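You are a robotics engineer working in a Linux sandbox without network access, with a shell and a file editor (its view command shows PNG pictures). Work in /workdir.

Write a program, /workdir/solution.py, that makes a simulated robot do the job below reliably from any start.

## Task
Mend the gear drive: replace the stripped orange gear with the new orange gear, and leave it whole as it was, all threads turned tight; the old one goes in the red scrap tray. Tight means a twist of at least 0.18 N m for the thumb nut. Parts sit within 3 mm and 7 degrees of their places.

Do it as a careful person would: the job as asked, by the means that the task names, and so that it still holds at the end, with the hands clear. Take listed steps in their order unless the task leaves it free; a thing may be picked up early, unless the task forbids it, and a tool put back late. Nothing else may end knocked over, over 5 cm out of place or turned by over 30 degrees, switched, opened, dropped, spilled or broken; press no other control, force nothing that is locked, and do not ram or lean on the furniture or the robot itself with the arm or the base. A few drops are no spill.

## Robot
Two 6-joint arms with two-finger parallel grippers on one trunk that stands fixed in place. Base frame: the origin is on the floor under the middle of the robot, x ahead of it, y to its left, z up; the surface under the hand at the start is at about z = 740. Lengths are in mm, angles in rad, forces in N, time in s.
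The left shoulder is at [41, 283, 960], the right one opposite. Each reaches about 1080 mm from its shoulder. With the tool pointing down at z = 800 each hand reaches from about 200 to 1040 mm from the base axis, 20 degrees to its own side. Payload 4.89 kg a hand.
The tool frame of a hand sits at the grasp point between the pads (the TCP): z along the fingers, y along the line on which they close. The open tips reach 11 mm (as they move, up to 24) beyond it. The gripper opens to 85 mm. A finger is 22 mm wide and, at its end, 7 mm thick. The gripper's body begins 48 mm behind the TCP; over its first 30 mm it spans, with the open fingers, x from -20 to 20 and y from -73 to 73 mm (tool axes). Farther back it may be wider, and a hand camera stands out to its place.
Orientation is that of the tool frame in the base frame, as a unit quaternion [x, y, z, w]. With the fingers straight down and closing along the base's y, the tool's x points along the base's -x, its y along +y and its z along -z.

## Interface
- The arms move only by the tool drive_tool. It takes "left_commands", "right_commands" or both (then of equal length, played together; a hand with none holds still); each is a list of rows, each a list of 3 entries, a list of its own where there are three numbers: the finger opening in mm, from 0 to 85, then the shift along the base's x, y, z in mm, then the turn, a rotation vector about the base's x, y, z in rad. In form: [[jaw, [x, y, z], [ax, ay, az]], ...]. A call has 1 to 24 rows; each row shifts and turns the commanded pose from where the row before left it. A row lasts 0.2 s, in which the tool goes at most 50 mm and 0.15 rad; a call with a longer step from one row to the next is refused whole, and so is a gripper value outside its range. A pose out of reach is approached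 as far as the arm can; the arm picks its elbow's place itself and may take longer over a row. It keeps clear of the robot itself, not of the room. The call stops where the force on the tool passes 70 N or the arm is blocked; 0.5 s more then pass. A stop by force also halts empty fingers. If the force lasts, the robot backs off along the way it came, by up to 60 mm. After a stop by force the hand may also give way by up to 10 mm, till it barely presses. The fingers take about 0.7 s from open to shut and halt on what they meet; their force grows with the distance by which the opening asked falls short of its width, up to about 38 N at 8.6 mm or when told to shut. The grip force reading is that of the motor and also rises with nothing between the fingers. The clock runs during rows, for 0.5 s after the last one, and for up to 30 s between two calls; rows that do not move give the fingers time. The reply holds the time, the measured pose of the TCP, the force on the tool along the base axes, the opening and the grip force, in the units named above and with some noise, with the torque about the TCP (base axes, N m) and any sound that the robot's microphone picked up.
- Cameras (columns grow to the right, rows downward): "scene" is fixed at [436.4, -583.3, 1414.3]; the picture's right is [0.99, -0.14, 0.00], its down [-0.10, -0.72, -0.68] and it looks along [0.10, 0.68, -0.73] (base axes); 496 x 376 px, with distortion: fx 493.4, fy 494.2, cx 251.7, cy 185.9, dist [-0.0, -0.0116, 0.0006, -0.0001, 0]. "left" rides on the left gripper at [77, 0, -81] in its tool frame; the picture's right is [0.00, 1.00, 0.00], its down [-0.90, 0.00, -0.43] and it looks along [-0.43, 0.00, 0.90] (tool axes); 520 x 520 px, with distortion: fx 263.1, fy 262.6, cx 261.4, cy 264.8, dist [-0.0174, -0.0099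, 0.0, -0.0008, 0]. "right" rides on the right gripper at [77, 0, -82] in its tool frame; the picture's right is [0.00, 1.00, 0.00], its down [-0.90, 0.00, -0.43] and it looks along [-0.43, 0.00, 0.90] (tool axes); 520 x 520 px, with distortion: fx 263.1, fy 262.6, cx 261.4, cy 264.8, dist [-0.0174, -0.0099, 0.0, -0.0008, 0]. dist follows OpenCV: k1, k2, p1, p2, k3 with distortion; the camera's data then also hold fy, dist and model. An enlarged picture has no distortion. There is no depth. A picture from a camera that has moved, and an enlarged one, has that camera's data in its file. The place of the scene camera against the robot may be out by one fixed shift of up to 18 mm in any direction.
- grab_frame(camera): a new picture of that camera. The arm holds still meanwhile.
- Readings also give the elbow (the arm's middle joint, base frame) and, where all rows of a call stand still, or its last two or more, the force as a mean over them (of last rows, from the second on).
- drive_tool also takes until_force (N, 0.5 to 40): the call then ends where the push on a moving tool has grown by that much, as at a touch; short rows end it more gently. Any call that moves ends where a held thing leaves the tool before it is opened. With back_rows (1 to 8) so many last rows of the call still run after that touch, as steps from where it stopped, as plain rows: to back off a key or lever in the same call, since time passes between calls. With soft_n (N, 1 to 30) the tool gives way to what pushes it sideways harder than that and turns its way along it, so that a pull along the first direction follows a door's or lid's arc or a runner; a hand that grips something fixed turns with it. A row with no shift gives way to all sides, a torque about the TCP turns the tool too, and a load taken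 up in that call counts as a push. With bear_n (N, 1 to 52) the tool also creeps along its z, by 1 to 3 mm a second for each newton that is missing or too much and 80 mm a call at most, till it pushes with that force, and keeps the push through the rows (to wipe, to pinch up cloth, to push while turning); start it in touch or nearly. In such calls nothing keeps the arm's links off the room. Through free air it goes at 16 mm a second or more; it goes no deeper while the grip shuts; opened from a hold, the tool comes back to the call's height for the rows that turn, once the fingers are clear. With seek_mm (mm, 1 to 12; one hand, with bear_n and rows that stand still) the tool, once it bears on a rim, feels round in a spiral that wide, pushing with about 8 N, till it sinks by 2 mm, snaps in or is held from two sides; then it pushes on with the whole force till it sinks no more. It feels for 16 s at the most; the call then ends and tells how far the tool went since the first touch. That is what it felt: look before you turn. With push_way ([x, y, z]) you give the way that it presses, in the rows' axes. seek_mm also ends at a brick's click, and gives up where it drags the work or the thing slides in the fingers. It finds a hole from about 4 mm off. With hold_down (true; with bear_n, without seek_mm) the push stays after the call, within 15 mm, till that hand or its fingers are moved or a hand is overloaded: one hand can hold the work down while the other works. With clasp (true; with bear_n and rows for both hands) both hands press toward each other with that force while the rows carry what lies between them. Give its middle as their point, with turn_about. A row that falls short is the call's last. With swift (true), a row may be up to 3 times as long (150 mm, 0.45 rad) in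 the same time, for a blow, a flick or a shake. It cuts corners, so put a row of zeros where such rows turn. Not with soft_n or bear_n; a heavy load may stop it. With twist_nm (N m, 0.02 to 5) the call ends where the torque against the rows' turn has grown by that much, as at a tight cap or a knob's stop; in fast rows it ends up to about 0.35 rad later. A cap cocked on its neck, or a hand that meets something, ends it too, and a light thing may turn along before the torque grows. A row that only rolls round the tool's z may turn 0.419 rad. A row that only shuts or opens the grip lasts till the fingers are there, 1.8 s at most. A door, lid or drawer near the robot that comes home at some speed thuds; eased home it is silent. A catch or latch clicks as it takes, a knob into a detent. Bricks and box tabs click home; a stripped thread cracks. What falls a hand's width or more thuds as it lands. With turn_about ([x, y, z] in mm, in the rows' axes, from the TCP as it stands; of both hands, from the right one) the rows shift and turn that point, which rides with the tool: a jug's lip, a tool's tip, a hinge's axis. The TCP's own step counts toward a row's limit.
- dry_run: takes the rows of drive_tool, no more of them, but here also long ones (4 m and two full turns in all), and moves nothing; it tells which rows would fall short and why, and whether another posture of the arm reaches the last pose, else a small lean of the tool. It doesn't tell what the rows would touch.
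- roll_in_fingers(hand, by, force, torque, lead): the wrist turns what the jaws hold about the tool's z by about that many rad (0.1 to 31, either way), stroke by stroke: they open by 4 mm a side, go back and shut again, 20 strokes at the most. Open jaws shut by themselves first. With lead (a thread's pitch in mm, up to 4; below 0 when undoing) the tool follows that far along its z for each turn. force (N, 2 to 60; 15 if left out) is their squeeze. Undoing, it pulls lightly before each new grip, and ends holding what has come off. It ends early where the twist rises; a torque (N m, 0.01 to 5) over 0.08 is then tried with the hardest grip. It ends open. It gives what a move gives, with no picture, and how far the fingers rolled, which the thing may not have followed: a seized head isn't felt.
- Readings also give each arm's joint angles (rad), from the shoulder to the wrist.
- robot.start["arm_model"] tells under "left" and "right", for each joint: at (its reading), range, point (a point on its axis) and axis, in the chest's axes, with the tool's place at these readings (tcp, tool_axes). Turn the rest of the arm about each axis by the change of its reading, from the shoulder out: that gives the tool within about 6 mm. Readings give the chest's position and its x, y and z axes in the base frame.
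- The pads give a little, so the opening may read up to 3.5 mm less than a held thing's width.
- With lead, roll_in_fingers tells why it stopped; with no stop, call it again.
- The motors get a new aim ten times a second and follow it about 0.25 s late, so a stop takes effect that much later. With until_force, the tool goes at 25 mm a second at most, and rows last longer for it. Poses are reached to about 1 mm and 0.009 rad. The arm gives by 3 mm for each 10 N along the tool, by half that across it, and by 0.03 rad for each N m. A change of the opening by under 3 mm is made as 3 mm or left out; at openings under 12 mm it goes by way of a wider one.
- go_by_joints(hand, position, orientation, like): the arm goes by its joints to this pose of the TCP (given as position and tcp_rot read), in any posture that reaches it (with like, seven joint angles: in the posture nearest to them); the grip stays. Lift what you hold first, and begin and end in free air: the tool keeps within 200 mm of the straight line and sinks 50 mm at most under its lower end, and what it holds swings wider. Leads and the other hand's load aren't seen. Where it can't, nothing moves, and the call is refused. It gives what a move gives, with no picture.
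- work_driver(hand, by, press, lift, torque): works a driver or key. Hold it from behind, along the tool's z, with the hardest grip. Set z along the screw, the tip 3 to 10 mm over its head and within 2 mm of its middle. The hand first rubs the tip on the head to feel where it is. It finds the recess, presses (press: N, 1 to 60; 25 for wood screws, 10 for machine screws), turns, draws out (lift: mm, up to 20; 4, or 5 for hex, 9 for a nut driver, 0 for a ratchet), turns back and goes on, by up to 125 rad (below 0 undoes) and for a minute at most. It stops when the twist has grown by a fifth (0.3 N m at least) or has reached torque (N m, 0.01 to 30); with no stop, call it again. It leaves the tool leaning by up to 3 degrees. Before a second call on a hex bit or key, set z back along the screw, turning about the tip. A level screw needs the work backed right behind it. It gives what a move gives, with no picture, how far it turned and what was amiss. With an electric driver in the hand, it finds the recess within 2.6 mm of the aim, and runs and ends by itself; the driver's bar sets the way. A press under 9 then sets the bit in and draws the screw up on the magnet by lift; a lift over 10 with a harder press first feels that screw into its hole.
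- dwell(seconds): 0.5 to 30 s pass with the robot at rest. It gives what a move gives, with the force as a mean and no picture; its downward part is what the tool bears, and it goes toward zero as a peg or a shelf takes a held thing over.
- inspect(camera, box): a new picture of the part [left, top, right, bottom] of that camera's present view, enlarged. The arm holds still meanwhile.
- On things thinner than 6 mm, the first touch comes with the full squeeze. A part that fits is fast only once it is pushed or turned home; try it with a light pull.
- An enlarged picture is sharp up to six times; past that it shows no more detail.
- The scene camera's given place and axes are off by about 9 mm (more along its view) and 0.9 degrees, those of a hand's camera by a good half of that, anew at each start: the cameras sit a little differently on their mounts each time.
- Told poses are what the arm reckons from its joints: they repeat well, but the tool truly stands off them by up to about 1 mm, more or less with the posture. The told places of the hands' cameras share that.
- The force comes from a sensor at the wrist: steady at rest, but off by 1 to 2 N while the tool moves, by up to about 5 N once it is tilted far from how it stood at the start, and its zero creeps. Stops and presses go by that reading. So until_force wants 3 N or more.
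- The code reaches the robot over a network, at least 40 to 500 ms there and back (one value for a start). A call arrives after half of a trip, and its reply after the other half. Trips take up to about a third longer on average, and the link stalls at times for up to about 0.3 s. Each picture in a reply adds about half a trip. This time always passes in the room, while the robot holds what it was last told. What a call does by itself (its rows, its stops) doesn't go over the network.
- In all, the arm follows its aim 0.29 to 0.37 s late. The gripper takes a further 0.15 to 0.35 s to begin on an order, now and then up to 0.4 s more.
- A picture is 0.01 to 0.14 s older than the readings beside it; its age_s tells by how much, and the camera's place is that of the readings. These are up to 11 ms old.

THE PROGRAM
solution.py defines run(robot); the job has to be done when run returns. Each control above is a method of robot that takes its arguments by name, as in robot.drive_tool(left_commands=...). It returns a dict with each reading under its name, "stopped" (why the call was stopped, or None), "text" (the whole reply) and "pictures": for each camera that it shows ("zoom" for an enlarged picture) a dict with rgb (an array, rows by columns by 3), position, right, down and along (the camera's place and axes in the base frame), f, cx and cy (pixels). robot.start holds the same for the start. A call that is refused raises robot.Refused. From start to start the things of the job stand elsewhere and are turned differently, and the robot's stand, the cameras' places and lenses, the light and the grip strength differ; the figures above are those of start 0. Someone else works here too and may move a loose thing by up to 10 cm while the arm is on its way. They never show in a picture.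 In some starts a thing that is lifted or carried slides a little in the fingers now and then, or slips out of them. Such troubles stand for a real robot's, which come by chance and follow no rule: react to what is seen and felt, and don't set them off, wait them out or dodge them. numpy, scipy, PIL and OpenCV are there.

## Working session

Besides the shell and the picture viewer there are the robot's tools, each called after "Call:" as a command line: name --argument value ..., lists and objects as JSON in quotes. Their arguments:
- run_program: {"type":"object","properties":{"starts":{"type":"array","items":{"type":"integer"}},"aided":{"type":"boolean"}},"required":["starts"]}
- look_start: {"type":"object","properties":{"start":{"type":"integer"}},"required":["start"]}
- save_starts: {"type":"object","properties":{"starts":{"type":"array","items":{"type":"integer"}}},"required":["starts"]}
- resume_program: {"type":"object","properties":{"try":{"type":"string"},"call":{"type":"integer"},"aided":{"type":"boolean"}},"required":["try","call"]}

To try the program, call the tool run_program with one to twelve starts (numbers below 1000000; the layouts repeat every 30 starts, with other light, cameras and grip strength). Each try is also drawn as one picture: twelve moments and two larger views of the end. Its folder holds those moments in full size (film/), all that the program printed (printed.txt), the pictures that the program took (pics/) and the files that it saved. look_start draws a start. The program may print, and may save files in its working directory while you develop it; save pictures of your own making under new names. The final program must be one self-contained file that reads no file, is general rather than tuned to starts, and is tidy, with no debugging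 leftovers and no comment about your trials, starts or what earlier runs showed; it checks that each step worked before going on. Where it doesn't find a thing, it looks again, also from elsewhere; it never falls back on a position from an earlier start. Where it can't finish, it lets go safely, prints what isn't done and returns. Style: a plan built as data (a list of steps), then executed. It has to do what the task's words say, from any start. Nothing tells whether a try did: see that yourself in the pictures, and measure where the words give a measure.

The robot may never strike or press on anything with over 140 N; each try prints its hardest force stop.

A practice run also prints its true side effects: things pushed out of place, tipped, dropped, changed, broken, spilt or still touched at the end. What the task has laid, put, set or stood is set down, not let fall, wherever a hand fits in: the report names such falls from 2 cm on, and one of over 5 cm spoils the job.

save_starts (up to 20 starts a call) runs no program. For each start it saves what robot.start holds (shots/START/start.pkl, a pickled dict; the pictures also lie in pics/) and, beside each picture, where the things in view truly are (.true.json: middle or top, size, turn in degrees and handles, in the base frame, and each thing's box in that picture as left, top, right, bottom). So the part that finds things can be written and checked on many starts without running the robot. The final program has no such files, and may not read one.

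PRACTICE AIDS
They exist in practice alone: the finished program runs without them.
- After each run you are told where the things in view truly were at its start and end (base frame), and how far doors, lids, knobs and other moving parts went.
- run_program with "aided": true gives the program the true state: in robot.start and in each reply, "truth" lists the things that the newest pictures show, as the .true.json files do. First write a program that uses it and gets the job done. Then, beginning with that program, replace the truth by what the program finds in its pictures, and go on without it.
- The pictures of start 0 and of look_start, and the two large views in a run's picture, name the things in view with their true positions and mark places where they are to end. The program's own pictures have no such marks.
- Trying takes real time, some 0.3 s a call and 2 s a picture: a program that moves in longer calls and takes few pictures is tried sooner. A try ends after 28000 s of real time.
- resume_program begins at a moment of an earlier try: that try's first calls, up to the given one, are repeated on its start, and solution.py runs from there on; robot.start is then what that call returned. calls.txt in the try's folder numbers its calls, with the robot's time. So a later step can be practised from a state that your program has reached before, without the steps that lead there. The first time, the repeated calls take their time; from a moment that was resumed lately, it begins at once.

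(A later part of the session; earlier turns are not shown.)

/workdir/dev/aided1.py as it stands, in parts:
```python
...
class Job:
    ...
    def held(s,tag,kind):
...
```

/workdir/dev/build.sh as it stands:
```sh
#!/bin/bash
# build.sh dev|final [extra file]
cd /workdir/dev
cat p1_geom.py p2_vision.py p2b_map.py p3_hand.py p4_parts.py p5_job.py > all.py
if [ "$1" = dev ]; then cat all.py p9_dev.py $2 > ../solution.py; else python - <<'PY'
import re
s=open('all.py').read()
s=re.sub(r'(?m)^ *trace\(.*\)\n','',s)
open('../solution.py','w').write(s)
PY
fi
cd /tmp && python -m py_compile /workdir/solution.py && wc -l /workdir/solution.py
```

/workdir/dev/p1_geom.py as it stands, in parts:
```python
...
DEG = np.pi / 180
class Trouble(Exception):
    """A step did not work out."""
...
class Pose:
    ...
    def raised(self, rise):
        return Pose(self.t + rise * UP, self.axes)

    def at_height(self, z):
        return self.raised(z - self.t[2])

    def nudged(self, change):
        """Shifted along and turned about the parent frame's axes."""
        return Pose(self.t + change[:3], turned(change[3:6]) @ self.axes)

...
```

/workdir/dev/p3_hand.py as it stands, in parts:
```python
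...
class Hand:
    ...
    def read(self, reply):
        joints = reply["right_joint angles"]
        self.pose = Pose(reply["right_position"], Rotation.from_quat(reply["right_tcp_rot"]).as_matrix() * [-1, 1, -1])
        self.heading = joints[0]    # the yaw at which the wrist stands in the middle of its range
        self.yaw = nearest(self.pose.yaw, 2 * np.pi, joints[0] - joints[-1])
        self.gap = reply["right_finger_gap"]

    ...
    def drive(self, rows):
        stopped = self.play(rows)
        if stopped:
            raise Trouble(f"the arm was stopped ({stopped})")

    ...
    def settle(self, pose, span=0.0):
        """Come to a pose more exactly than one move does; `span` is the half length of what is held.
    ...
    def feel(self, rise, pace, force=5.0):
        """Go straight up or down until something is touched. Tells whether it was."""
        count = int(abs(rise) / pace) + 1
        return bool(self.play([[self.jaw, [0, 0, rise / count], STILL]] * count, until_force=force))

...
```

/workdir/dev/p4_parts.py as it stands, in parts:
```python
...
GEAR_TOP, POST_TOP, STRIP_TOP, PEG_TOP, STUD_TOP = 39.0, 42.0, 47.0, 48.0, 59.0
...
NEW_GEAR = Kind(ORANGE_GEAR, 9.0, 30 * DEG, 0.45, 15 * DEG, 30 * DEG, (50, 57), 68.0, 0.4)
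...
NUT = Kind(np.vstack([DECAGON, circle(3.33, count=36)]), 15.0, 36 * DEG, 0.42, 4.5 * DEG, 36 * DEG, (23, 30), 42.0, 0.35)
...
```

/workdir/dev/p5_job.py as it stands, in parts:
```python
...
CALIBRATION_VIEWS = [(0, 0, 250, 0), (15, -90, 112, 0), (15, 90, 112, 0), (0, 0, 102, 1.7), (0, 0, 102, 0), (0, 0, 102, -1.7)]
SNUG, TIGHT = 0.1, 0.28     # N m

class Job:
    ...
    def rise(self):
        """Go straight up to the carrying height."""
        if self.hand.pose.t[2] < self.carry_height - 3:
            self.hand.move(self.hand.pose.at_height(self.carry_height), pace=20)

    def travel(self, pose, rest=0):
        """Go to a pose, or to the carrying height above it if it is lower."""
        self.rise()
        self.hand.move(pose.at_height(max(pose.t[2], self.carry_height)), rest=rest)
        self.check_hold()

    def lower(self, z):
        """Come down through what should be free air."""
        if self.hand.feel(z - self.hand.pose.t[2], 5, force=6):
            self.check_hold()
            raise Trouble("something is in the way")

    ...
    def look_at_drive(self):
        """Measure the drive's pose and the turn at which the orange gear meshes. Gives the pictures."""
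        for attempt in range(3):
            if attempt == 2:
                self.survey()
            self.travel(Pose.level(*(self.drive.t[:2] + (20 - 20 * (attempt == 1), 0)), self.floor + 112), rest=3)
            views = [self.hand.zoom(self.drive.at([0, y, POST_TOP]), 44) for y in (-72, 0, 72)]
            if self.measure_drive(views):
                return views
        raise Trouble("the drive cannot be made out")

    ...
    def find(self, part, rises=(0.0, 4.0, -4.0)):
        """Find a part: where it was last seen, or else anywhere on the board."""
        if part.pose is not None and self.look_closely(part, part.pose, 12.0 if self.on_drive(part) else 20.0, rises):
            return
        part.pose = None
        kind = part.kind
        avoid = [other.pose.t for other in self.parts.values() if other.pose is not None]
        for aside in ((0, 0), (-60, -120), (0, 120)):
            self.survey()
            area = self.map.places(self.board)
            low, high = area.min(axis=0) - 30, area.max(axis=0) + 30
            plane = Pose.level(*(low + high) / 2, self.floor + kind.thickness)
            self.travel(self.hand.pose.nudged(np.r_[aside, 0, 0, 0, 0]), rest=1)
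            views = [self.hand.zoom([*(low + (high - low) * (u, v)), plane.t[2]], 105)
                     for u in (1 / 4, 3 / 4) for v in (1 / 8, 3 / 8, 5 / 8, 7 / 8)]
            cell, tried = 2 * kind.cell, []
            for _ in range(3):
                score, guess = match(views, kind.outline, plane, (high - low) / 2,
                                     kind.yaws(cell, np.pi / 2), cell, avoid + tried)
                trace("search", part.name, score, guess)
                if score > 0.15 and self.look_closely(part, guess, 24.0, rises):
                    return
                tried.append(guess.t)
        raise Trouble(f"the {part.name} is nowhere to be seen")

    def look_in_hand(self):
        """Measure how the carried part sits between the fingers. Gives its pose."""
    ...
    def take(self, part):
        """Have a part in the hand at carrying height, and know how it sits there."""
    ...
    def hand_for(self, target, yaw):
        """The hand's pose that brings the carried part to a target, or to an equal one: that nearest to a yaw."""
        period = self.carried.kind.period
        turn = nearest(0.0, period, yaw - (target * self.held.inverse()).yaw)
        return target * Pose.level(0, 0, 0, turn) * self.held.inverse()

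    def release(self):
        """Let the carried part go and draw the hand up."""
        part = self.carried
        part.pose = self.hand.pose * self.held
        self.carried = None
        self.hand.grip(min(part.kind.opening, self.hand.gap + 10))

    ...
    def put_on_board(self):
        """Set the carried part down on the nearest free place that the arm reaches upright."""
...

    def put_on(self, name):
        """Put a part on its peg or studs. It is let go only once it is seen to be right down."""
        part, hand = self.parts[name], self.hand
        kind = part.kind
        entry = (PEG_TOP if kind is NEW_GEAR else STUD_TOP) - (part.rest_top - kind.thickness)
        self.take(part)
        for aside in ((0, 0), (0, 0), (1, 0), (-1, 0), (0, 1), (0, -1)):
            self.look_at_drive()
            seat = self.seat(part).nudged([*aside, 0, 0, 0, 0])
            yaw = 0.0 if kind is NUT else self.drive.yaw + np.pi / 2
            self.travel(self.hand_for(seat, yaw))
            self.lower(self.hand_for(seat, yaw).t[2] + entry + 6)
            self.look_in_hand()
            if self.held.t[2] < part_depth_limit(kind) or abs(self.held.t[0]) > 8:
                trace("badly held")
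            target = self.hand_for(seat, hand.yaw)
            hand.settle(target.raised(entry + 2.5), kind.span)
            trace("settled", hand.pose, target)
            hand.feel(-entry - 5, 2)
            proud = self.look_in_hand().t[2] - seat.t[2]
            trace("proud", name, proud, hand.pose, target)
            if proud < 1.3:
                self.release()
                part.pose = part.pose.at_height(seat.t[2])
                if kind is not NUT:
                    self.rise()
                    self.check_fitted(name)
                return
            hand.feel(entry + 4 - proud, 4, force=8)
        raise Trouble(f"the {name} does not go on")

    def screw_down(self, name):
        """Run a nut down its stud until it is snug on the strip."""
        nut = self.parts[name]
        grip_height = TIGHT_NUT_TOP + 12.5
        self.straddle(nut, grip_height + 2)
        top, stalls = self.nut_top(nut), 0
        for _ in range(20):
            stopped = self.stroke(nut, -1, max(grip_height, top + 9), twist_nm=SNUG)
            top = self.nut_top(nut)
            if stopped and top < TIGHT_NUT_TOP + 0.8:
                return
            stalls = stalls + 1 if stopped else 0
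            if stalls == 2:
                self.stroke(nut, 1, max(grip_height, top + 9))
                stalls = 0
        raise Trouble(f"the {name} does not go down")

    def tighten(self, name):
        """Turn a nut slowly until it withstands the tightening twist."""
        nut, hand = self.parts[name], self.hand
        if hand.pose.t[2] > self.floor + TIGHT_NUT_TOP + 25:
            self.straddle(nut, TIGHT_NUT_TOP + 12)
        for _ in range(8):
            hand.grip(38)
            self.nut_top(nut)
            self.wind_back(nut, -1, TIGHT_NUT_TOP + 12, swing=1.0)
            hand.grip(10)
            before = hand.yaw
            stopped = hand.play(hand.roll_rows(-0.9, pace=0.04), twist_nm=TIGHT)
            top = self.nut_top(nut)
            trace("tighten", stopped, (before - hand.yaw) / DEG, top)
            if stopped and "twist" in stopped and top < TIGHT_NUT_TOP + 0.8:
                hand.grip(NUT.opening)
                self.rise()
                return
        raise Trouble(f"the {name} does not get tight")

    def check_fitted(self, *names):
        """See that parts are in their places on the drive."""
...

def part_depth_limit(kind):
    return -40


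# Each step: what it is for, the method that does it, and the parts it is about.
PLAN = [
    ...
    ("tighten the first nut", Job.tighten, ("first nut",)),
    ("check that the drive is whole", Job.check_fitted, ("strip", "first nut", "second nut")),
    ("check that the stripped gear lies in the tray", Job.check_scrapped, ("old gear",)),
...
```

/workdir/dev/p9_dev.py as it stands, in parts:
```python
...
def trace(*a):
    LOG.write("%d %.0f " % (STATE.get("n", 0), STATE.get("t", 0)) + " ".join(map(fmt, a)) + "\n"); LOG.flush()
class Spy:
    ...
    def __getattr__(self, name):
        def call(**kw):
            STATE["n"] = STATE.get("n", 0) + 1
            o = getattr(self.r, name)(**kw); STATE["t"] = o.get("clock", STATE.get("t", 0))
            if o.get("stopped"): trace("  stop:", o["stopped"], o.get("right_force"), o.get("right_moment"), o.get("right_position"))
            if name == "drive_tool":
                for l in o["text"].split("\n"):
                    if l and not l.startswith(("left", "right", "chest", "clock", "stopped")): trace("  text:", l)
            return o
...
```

```bash
cd /workdir/runs/016_start31; ls; grep -v "locate nut" trace.txt | cut -c1-210 | head -190
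```

```text
calls.txt
film
film.png
pics
printed.txt
solution.py
trace.txt
0 0 step move the left hand out of the way
3 7 step find the new gear
5 9 survey drive (485.8 -110.6 748.0 y0.8 l0.0,0.0) tray [[492.47 119.30] 1.57]
14 11 search new gear 0.70 (547.8 -287.0 757.0 y-1.7 l0.0,0.0)
16 16 locate new 0.73 0.98 (548.0 -288.2 755.6 y-2.4 l0.0,0.1)
16 16 step feel the height of the board
20 25   stop: stopped in row 10 (right hand): the force on the tool changed by as much as was asked; the commanded pose now lies on the row's line, as far along as the tool got [0.1, -0.2, 0.7] [0.04, 0.0, 0.01
20 25 floor 748.09
21 26 step calibrate the hand's camera
23 28 locate new 0.85 0.98 (548.1 -288.1 755.5 y-2.4 l0.0,0.0)
25 31 locate new 0.84 0.96 (548.0 -287.8 756.1 y-2.4 l-0.0,0.1)
27 34 locate new 0.90 0.97 (548.1 -288.0 755.8 y-2.4 l0.1,-0.0)
29 37 locate new 0.86 0.98 (547.9 -288.1 755.4 y-2.4 l0.1,-0.1)
31 42 locate new 0.87 0.99 (551.1 -289.3 755.4 y-2.4 l-0.1,0.2)
33 46 locate new 0.85 0.99 (548.1 -288.0 755.8 y-2.4 l0.0,0.0)
35 50 locate new 0.84 0.97 (549.8 -285.1 755.9 y-2.4 l-0.0,-0.3)
35 50 calibrated (550.2 -287.4 757.1 y-2.4 l-0.0,-0.0) 0.97 (0.9 2.6 -0.3 y-0.1 l0.0,-0.1)
35 50 step measure the drive
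37 55 survey drive (488.2 -110.7 748.1 y1.4 l0.0,0.0) tray [[494.60 119.84] 1.57]
41 58 drive gear 13 0.56
41 58 drive gear 9 0.38
41 58 drive (490.1 -110.3 748.0 y0.1 l0.0,0.0) 0.75
45 60 drive gear 13 0.55
45 60 drive gear 9 0.43
45 60 drive (490.4 -110.3 748.0 y0.0 l0.0,0.0) 0.88
45 60 step unscrew the first nut
54 74 nut (490.4 -202.4 810.8 y-71.5 l-0.2,-0.1) 28.00
58 83 nut (490.4 -202.6 811.8 y-144.1 l-0.3,0.1) 26.00
62 92 nut (490.5 -202.4 813.2 y144.3 l-0.3,0.1) 28.00
66 100 nut (490.8 -202.2 813.3 y72.3 l-0.2,-0.1) 27.20
70 109 nut (490.7 -202.0 813.8 y-0.3 l-0.2,0.0) 27.20
74 118 nut (490.8 -202.3 815.1 y-72.1 l-0.3,0.0) 28.00
78 127 nut (490.7 -202.4 815.7 y-144.6 l-0.2,0.0) 25.50
82 136 nut (490.8 -202.1 816.7 y143.4 l-0.3,0.2) 28.00
86 144 nut (490.6 -202.6 817.5 y71.6 l-0.3,-0.0) 27.20
88 146 nut (490.7 -202.6 816.0 y70.7 l-0.2,-0.0) 42.00
90 149 step lay the first nut aside
92 152 survey drive (490.4 -110.3 748.0 y0.0 l0.0,0.0) tray [[493.71 118.63] 1.57]
103 165 grasp first nut (490.8 -202.9 828.0 y3.2 l0.0,0.0) (490.5 -203.0 828.1 y3.6 l-0.1,-0.3) 26.00
105 167 held first nut (-0.2 -0.2 -12.1 y67.1 l0.1,0.3) 26.00
108 169 held first nut (-0.2 -0.2 -12.1 y67.2 l0.2,0.4) 26.00
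110 174   stop: stopped in row 6 (right hand): the force on the tool changed by as much as was asked; the commanded pose now lies on the row's line, as far along as the tool got [0.5, 0.3, 0.8] [-0.01, 0.04, 0.
110 174 set down first nut True -0.21
114 178 step unscrew the second nut
129 202 nut (490.3 -18.9 811.4 y-70.8 l0.0,0.2) 27.20
133 211 nut (489.2 -18.7 812.4 y-150.2 l0.0,0.0) 26.00
137 220 nut (490.1 -18.7 812.8 y138.0 l0.0,-0.0) 28.00
141 229 nut (489.9 -18.7 813.5 y65.6 l-0.1,-0.0) 26.00
145 238 nut (489.7 -19.0 814.6 y-5.9 l0.1,-0.0) 28.00
149 246 nut (490.1 -18.7 815.0 y-78.0 l-0.0,0.0) 27.20
153 255 nut (489.5 -18.8 815.9 y-150.4 l-0.1,0.1) 27.20
157 264 nut (490.8 -19.0 817.0 y137.5 l-0.1,0.6) 28.00
161 273 nut (490.2 -18.8 817.2 y65.1 l0.0,0.0) 26.00
163 275 nut (490.3 -18.8 816.4 y65.4 l-0.2,-0.2) 42.00
165 278 step lay the second nut aside
167 280 survey drive (490.4 -110.3 748.0 y0.0 l0.0,0.0) tray [[493.86 118.74] 1.57]
176 291 grasp second nut (489.8 -18.9 828.4 y-2.1 l0.0,0.0) (490.2 -18.8 828.4 y-2.3 l0.1,0.2) 26.00
178 293 held second nut (-0.3 -0.2 -12.3 y67.4 l-0.1,-0.1) 26.00
181 295 held second nut (-0.1 -0.2 -12.5 y67.3 l-0.0,-0.2) 26.00
183 300   stop: stopped in row 6 (right hand): the force on the tool changed by as much as was asked; the commanded pose now lies on the row's line, as far along as the tool got [0.4, 0.3, 0.3] [-0.03, 0.05, 0.
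183 300 set down second nut True 0.17
187 304 step lay the strip aside
189 307 survey drive (490.4 -110.3 748.0 y0.0 l0.0,0.0) tray [[492.81 118.88] 1.57]
192 310 locate strip 0.80 0.88 (490.2 -111.2 795.0 y0.2 l-0.2,-0.6)
195 314 locate strip 0.75 0.90 (489.9 -111.4 795.0 y0.3 l-0.1,-0.6)
200 323 grasp strip (489.8 -111.4 812.5 y90.3 l0.0,0.0) (490.5 -111.2 812.7 y90.2 l-0.5,0.2) 19.90
204 326 locate strip 0.77 0.80 (490.0 -110.3 833.0 y0.2 l-0.2,-0.1)
204 326 held strip (0.4 -0.3 -17.8 y-90.0 l-0.2,-0.4) 19.90
208 328 locate strip 0.82 0.78 (396.9 -110.5 832.6 y0.3 l-0.1,0.7)
208 328 held strip (0.3 -0.2 -17.9 y-89.9 l0.4,-0.3) 19.90
210 334   stop: stopped in row 6 (right hand): the force on the tool changed by as much as was asked; the commanded pose now lies on the row's line, as far along as the tool got [0.6, -0.6, 0.0] [0.09, 0.05, 0.
210 334 set down strip True -0.08
215 340 locate strip 0.89 0.96 (397.4 -110.1 753.2 y0.0 l-0.1,-0.5)
215 340 step put the stripped gear in the scrap tray
217 344 locate old 0.48 0.76 (490.4 -107.1 787.0 y0.1 l-0.0,-0.0)
226 360 grasp old gear (490.4 -107.1 797.7 y90.1 l0.0,0.0) (490.2 -107.5 798.1 y89.9 l0.0,0.0) 54.90
229 363 locate old 0.49 0.72 (490.3 -106.3 838.7 y0.1 l-0.0,0.6)
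229 363 held old gear (1.2 -0.3 -11.5 y-89.9 l0.7,-0.1) 54.90
231 366 tray [[495.23 124.63] 1.57]
233 368 locate old 0.56 0.70 (495.3 124.9 839.3 y-89.6 l-0.2,0.4)
233 368 held old gear (1.1 -0.3 -11.4 y-89.8 l0.8,-0.0) 54.90
235 373   stop: stopped in row 6 (right hand): the force on the tool changed by as much as was asked; the commanded pose now lies on the row's line, as far along as the tool got [0.5, -0.3, 0.7] [0.03, 0.02, 0.
235 373 set down old gear True 0.68
239 378 locate old 0.55 0.70 (495.2 124.9 760.6 y-89.6 l-0.1,0.0)
241 379 tray [[495.53 123.64] 1.57]
241 379 step put the new gear on its peg
243 383 locate new 0.80 0.98 (550.1 -287.6 756.8 y-2.4 l-0.1,0.1)
249 393 grasp new gear (550.0 -287.6 769.3 y12.7 l0.0,0.0) (549.9 -287.2 769.4 y12.7 l-0.3,-0.2) 53.50
252 396 locate new 0.67 0.87 (549.9 -288.0 838.7 y-2.4 l1.4,0.4)
252 396 held new gear (0.0 -0.4 -11.4 y-15.1 l1.8,0.2) 53.50
256 399 drive gear 13 0.76
256 399 drive gear 9 0.88
256 399 drive (490.1 -111.0 748.0 y0.3 l0.0,0.0) 0.87
259 404 locate new 0.79 0.91 (490.4 -107.2 811.4 y60.4 l-0.1,-0.1)
259 404 held new gear (0.1 -0.4 -11.5 y-15.1 l1.9,0.0) 53.50
262 409 settled (489.4 -106.9 819.6 y75.5 l-0.3,-1.4) (489.3 -106.6 798.5 y75.5 l-0.5,-1.8)
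264 412 locate new 0.78 0.90 (490.4 -106.9 787.0 y60.4 l-0.0,0.3)
264 412 held new gear (0.0 -0.4 -11.4 y-15.1 l1.9,0.1) 53.50
264 412 proud new gear 0.01 (489.8 -106.6 798.0 y75.4 l-0.3,-1.5) (489.3 -106.6 798.5 y75.5 l-0.5,-1.8)
270 418 drive gear 13 0.83
270 418 drive gear 9 0.90
270 418 drive (490.4 -111.1 747.9 y0.3 l0.0,0.0) 0.90
270 418 locate new 0.77 0.93 (490.4 -107.3 786.8 y0.4 l-0.2,0.0)
270 418 fitted new gear (0.1 -0.5 -0.1 y-0.1 l-0.2,0.1)
270 418 step put the strip back
273 421 locate strip 0.87 0.96 (397.3 -110.4 753.0 y0.0 l-0.1,-0.6)
279 434 grasp strip (397.2 -110.4 773.2 y90.1 l0.0,0.0) (397.1 -110.5 772.9 y90.2 l0.2,0.1) 19.90
283 437 locate strip 0.82 0.84 (396.5 -110.1 830.6 y0.1 l-0.2,0.3)
283 437 held strip (0.6 -0.2 -19.9 y-90.1 l0.2,0.3) 19.90
287 442 drive gear 13 0.83
287 442 drive gear 9 0.90
287 442 drive (490.1 -110.9 747.9 y0.2 l0.0,0.0) 0.82
291 447 locate strip 0.73 0.80 (490.6 -111.5 818.0 y0.3 l-0.2,-0.1)
291 447 held strip (0.6 -0.2 -19.9 y-90.1 l-0.1,0.3) 19.90
292 449 settled (489.8 -111.1 834.3 y90.4 l0.6,0.0) (489.9 -111.6 814.9 y90.4 l0.3,0.1)
293 452   stop: stopped in row 12 (right hand): the force on the tool changed by as much as was asked; the commanded pose now lies on the row's line, as far along as the tool got [0.0, 0.1, 1.1] [-0.09, 0.04, -
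295 452 locate strip 0.78 0.80 (490.0 -110.4 794.7 y0.3 l-0.2,-0.3)
295 452 held strip (0.7 -0.2 -20.0 y-90.1 l-0.2,0.5) 19.90
295 452 proud strip -0.21 (489.7 -111.0 814.7 y90.3 l0.5,0.0) (489.9 -111.6 814.9 y90.4 l0.3,0.1)
301 459 drive gear 13 0.56
301 459 drive gear 9 0.44
301 459 drive (490.2 -110.8 748.1 y0.3 l-0.0,-0.0) 0.92
301 459 locate strip 0.72 0.88 (489.8 -110.6 795.1 y0.3 l-0.0,-0.5)
301 459 fitted strip (-0.4 0.2 -0.1 y0.0 l-0.0,-0.5)
301 459 step put the second nut on its stud
309 472 grasp second nut (422.5 33.8 774.1 y-2.4 l0.0,0.0) (422.4 33.6 774.4 y-2.3 l-0.0,-0.1) 26.00
312 475 held second nut (0.3 -0.1 -10.3 y67.3 l-0.8,-0.1) 26.00
316 478 drive gear 13 0.57
316 478 drive gear 9 0.44
316 478 drive (490.4 -110.8 748.2 y0.2 l-0.0,-0.0) 0.89
319 481 held second nut (0.1 -0.1 -10.1 y67.3 l-0.8,0.0) 26.00
320 482 settled (489.9 -19.1 834.8 y4.9 l0.6,0.0) (489.8 -18.9 826.1 y4.9 l0.8,0.0)
321 484   stop: stopped in row 6 (right hand): the force on the tool changed by as much as was asked; the commanded pose now lies on the row's line, as far along as the tool got [-0.2, -0.8, 0.1] [0.13, -0.02, 
322 484 held second nut (0.1 -0.1 -10.1 y67.3 l-0.8,0.0) 26.00
322 484 proud second nut 0.21 (489.8 -18.8 825.9 y4.9 l0.8,0.0) (489.8 -18.9 826.1 y4.9 l0.8,0.0)
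323 486 step screw the second nut down
327 489 nut (489.9 -19.0 816.2 y72.3 l0.0,0.1) 41.70
331 496 nut (490.0 -18.7 815.5 y144.2 l-0.0,-0.2) 25.50
335 506 nut (489.8 -19.0 814.6 y-143.8 l-0.1,-0.0) 27.70
339 515 nut (490.1 -18.9 813.7 y-72.2 l-0.2,-0.1) 27.20
343 524 nut (490.1 -19.0 812.8 y0.3 l-0.1,-0.1) 27.20
347 534 nut (490.1 -19.0 812.0 y71.9 l-0.1,-0.1) 27.70
351 543 nut (489.9 -19.1 811.2 y143.5 l-0.2,-0.2) 26.00
355 552 nut (489.8 -18.7 810.4 y-144.1 l-0.0,-0.1) 28.00
358 560   stop: stopped in row 9 (right hand): the torque grew by the amount asked; the commanded pose is now the measured one [-0.9, 0.1, 0.3] [0.1, 0.05, -0.26] [489.8, -18.6, 821.7]
359 560 nut (489.9 -18.9 810.2 y38.0 l0.1,-0.1) 26.00
359 560 step tighten the second nut
361 561 nut (490.0 -18.9 810.2 y38.2 l0.0,0.0) 38.10
364 565   stop: stopped in row 3 (right hand): the torque grew by the amount asked; the commanded pose is now the measured one [-1.1, 0.2, 0.1] [0.04, 0.05, -0.24] [490.0, -18.7, 821.8]
365 565 nut (490.3 -18.8 810.0 y38.3 l0.0,0.0) 28.00
365 565 tighten stopped in row 3 (right hand): the torque grew by the amount asked; the commanded pose is now the measured one 1.49 61.80
367 567 nut (490.3 -18.7 810.0 y38.3 l0.0,-0.1) 37.50
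370 571   stop: stopped in row 3 (right hand): the torque grew by the amount asked; the commanded pose is now the measured one [-0.6, -0.4, -0.5] [0.11, 0.15, -0.24] [489.9, -18.7, 821.8]
371 571 nut (490.2 -18.8 810.0 y38.5 l0.1,-0.1) 28.00
371 571 tighten stopped in row 3 (right hand): the torque grew by the amount asked; the commanded pose is now the measured one 1.70 61.79
373 572 nut (490.6 -18.6 810.1 y38.6 l0.0,-0.1) 37.50
376 576   stop: stopped in row 3 (right hand): the torque grew by the amount asked; the commanded pose is now the measured one [-0.9, 0.1, 0.1] [-0.01, 0.12, -0.24] [490.0, -18.8, 822.0]
377 576 nut (490.4 -19.0 810.3 y38.6 l0.0,-0.1) 28.00
377 576 tighten stopped in row 3 (right hand): the torque grew by the amount asked; the commanded pose is now the measured one 1.70 62.07
379 577 nut (490.5 -18.7 809.8 y38.6 l0.0,-0.0) 37.50
382 581   stop: stopped in row 3 (right hand): the torque grew by the amount asked; the commanded pose is now the measured one [-0.7, 0.1, 0.4] [0.02, 0.09, -0.2] [490.0, -18.8, 822.0]
383 581 nut (490.6 -18.8 810.1 y38.5 l0.1,-0.1) 28.00
383 581 tighten stopped in row 3 (right hand): the torque grew by the amount asked; the commanded pose is now the measured one 1.60 61.90
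385 582 nut (490.5 -18.7 809.9 y38.7 l0.0,-0.1) 37.50
388 586   stop: stopped in row 3 (right hand): the torque grew by the amount asked; the commanded pose is now the measured one [-1.0, 0.1, 0.2] [0.02, 0.04, -0.24] [489.9, -18.8, 822.1]
389 586 nut (490.4 -18.9 810.0 y38.7 l0.0,-0.1) 28.00
389 586 tighten stopped in row 3 (right hand): the torque grew by the amount asked; the commanded pose is now the measured one 1.60 61.83
391 588 nut (490.4 -19.0 810.1 y39.0 l0.0,-0.0) 37.50
394 591   stop: stopped in row 3 (right hand): the torque grew by the amount asked; the commanded pose is now the measured one [-0.7, 0.4, -0.2] [0.01, 0.11, -0.26] [489.9, -18.8, 822.1]
395 591 nut (490.2 -18.8 810.0 y38.9 l0.0,-0.1) 28.00
395 591 tighten stopped in row 3 (right hand): the torque grew by the amount asked; the commanded pose is now the measured one 1.34 61.82
397 593 nut (490.5 -18.8 810.0 y39.0 l0.0,-0.1) 37.50
400 597   stop: stopped in row 3 (right hand): the torque grew by the amount asked; the commanded pose is now the measured one [-0.9, -0.2, 0.7] [0.05, 0.07, -0.23] [490.1, -18.8, 822.2]
401 597 nut (490.4 -18.9 810.0 y39.2 l0.0,0.0) 28.00
401 597 tighten stopped in row 3 (right hand): the torque grew by the amount asked; the commanded pose is now the measured one 1.49 61.84
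403 598 nut (490.5 -18.7 809.8 y39.2 l0.0,-0.1) 37.50
406 602   stop: stopped in row 3 (right hand): the torque grew by the amount asked; the commanded pose is now the measured one [-1.7, 0.0, 0.3] [0.05, 0.0, -0.25] [490.0, -18.8, 822.2]
407 602 nut (490.3 -18.7 810.1 y39.4 l0.0,-0.0) 28.00
407 602 tighten stopped in row 3 (right hand): the torque grew by the amount asked; the commanded pose is now the measured one 1.60 61.86
407 602 !! Trouble while trying to tighten the second nut: the second nut does not get tight
410 607 step tighten the second nut
418 617 nut (490.4 -18.7 810.0 y39.6 l0.0,-0.0) 38.10
421 621   stop: stopped in row 3 (right hand): the torque grew by the amount asked; the commanded pose is now the measured one [-1.4, -0.8, 0.5] [0.03, 0.04, -0.22] [490.3, -18.9, 822.5]
422 621 nut (490.7 -19.1 810.0 y39.6 l0.0,0.0) 28.00
422 621 tighten stopped in row 3 (right hand): the torque grew by the amount asked; the commanded pose is now the measured one 1.60 61.79
424 623 nut (490.3 -19.0 810.0 y39.8 l0.0,-0.1) 37.50
427 626   stop: stopped in row 3 (right hand): the torque grew by the amount asked; the commanded pose is now the measured one [-1.0, -0.7, 0.0] [0.04, 0.02, -0.19] [490.3, -19.0, 822.5]
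428 626 nut (490.4 -19.0 810.0 y38.6 l0.0,-0.1) 28.00
428 626 tighten stopped in row 3 (right hand): the torque grew by the amount asked; the commanded pose is now the measured one 1.13 61.82
430 628 nut (490.4 -18.9 810.2 y38.7 l-0.0,-0.1) 37.50
```

```bash
cd /workdir/dev; python - <<'PY'
s=open('p5_job.py').read()
s=s.replace('''if stopped and "twist" in stopped and top''','''if stopped and "torque" in stopped and top''')
old=s[s.index('    def put_on(self, name):'):s.index('    def screw_down(self, name):')]
new='''    def put_on(self, name):
        """Put a part on its peg or studs. It is let go only once it is seen to be right down."""
        part, hand = self.parts[name], self.hand
        kind = part.kind
        entry = (PEG_TOP if kind is NEW_GEAR else STUD_TOP) - (part.rest_top - kind.thickness)
        self.take(part)
        for x, y, turn in SEATING_OFFSETS:
            self.look_at_drive()
            seat = self.seat(part).nudged([x, y, 0, 0, 0, turn * (kind is NEW_GEAR)])
            target = self.hand_for(seat, 0.0 if kind is NUT else self.drive.yaw + np.pi / 2)
            if target.tilt > 25 * DEG or np.linalg.norm(self.held.t[:2]) > 14:
                break
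            self.travel(target)
            self.lower(target.t[2] + entry + 6)
            self.look_in_hand()
            target = self.hand_for(seat, hand.yaw)
            hand.settle(target.raised(entry + 2.5), kind.span)
            trace("settled", hand.pose, target)
            hand.feel(-entry - 5, 2)
            proud = self.look_in_hand().t[2] - seat.t[2]
            trace("proud", name, proud, hand.pose, target)
            if proud < 1.3:
                self.release()
                part.pose = part.pose.at_height(seat.t[2])
                if kind is not NUT:
                    self.rise()
                    self.check_fitted(name)
                return
            hand.feel(entry + 4 - proud, 4, force=8)
        self.put_on_board()
        raise Trouble(f"the {name} does not go on as it is held")

'''
s=s.replace(old,new)
s=s.replace('''def part_depth_limit(kind):
    return -40


''','')
s=s.replace('''SNUG, TIGHT = 0.1, 0.28 ''','''SEATING_OFFSETS = [(0, 0, 0), (0, 0, 0), (0.9, 0, 0.05), (-0.9, 0, -0.05), (0, 0.9, 0.1), (0, -0.9, -0.1)]
SNUG, TIGHT = 0.1, 0.3  ''')
s=s.replace('''        for attempt in range(3):
            if self.tray is None:''','''        for _ in range(3):
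            if self.tray is None:''')
s=s.replace('''Job.check_fitted, ("strip", "first nut", "second nut"))''','''Job.check_fitted, ("strip", "first nut", "second nut"))''')
open('p5_job.py','w').write(s)
s=open('p9_dev.py').read()
s=s.replace('''trace("  stop:", o["stopped"], ''','''trace("  stop:", o["stopped"][11:75].replace("(right hand)", ""), ''')
open('p9_dev.py','w').write(s)
PY
./build.sh dev; ls /workdir/runs/016_start31/pics | wc -l; du -sh /workdir/runs; df -h /workdir | tail -1
```

```text
1224 /workdir/solution.py
404
380M	/workdir/runs
/dev/vda        252G  1.9G   80G   3% /
```

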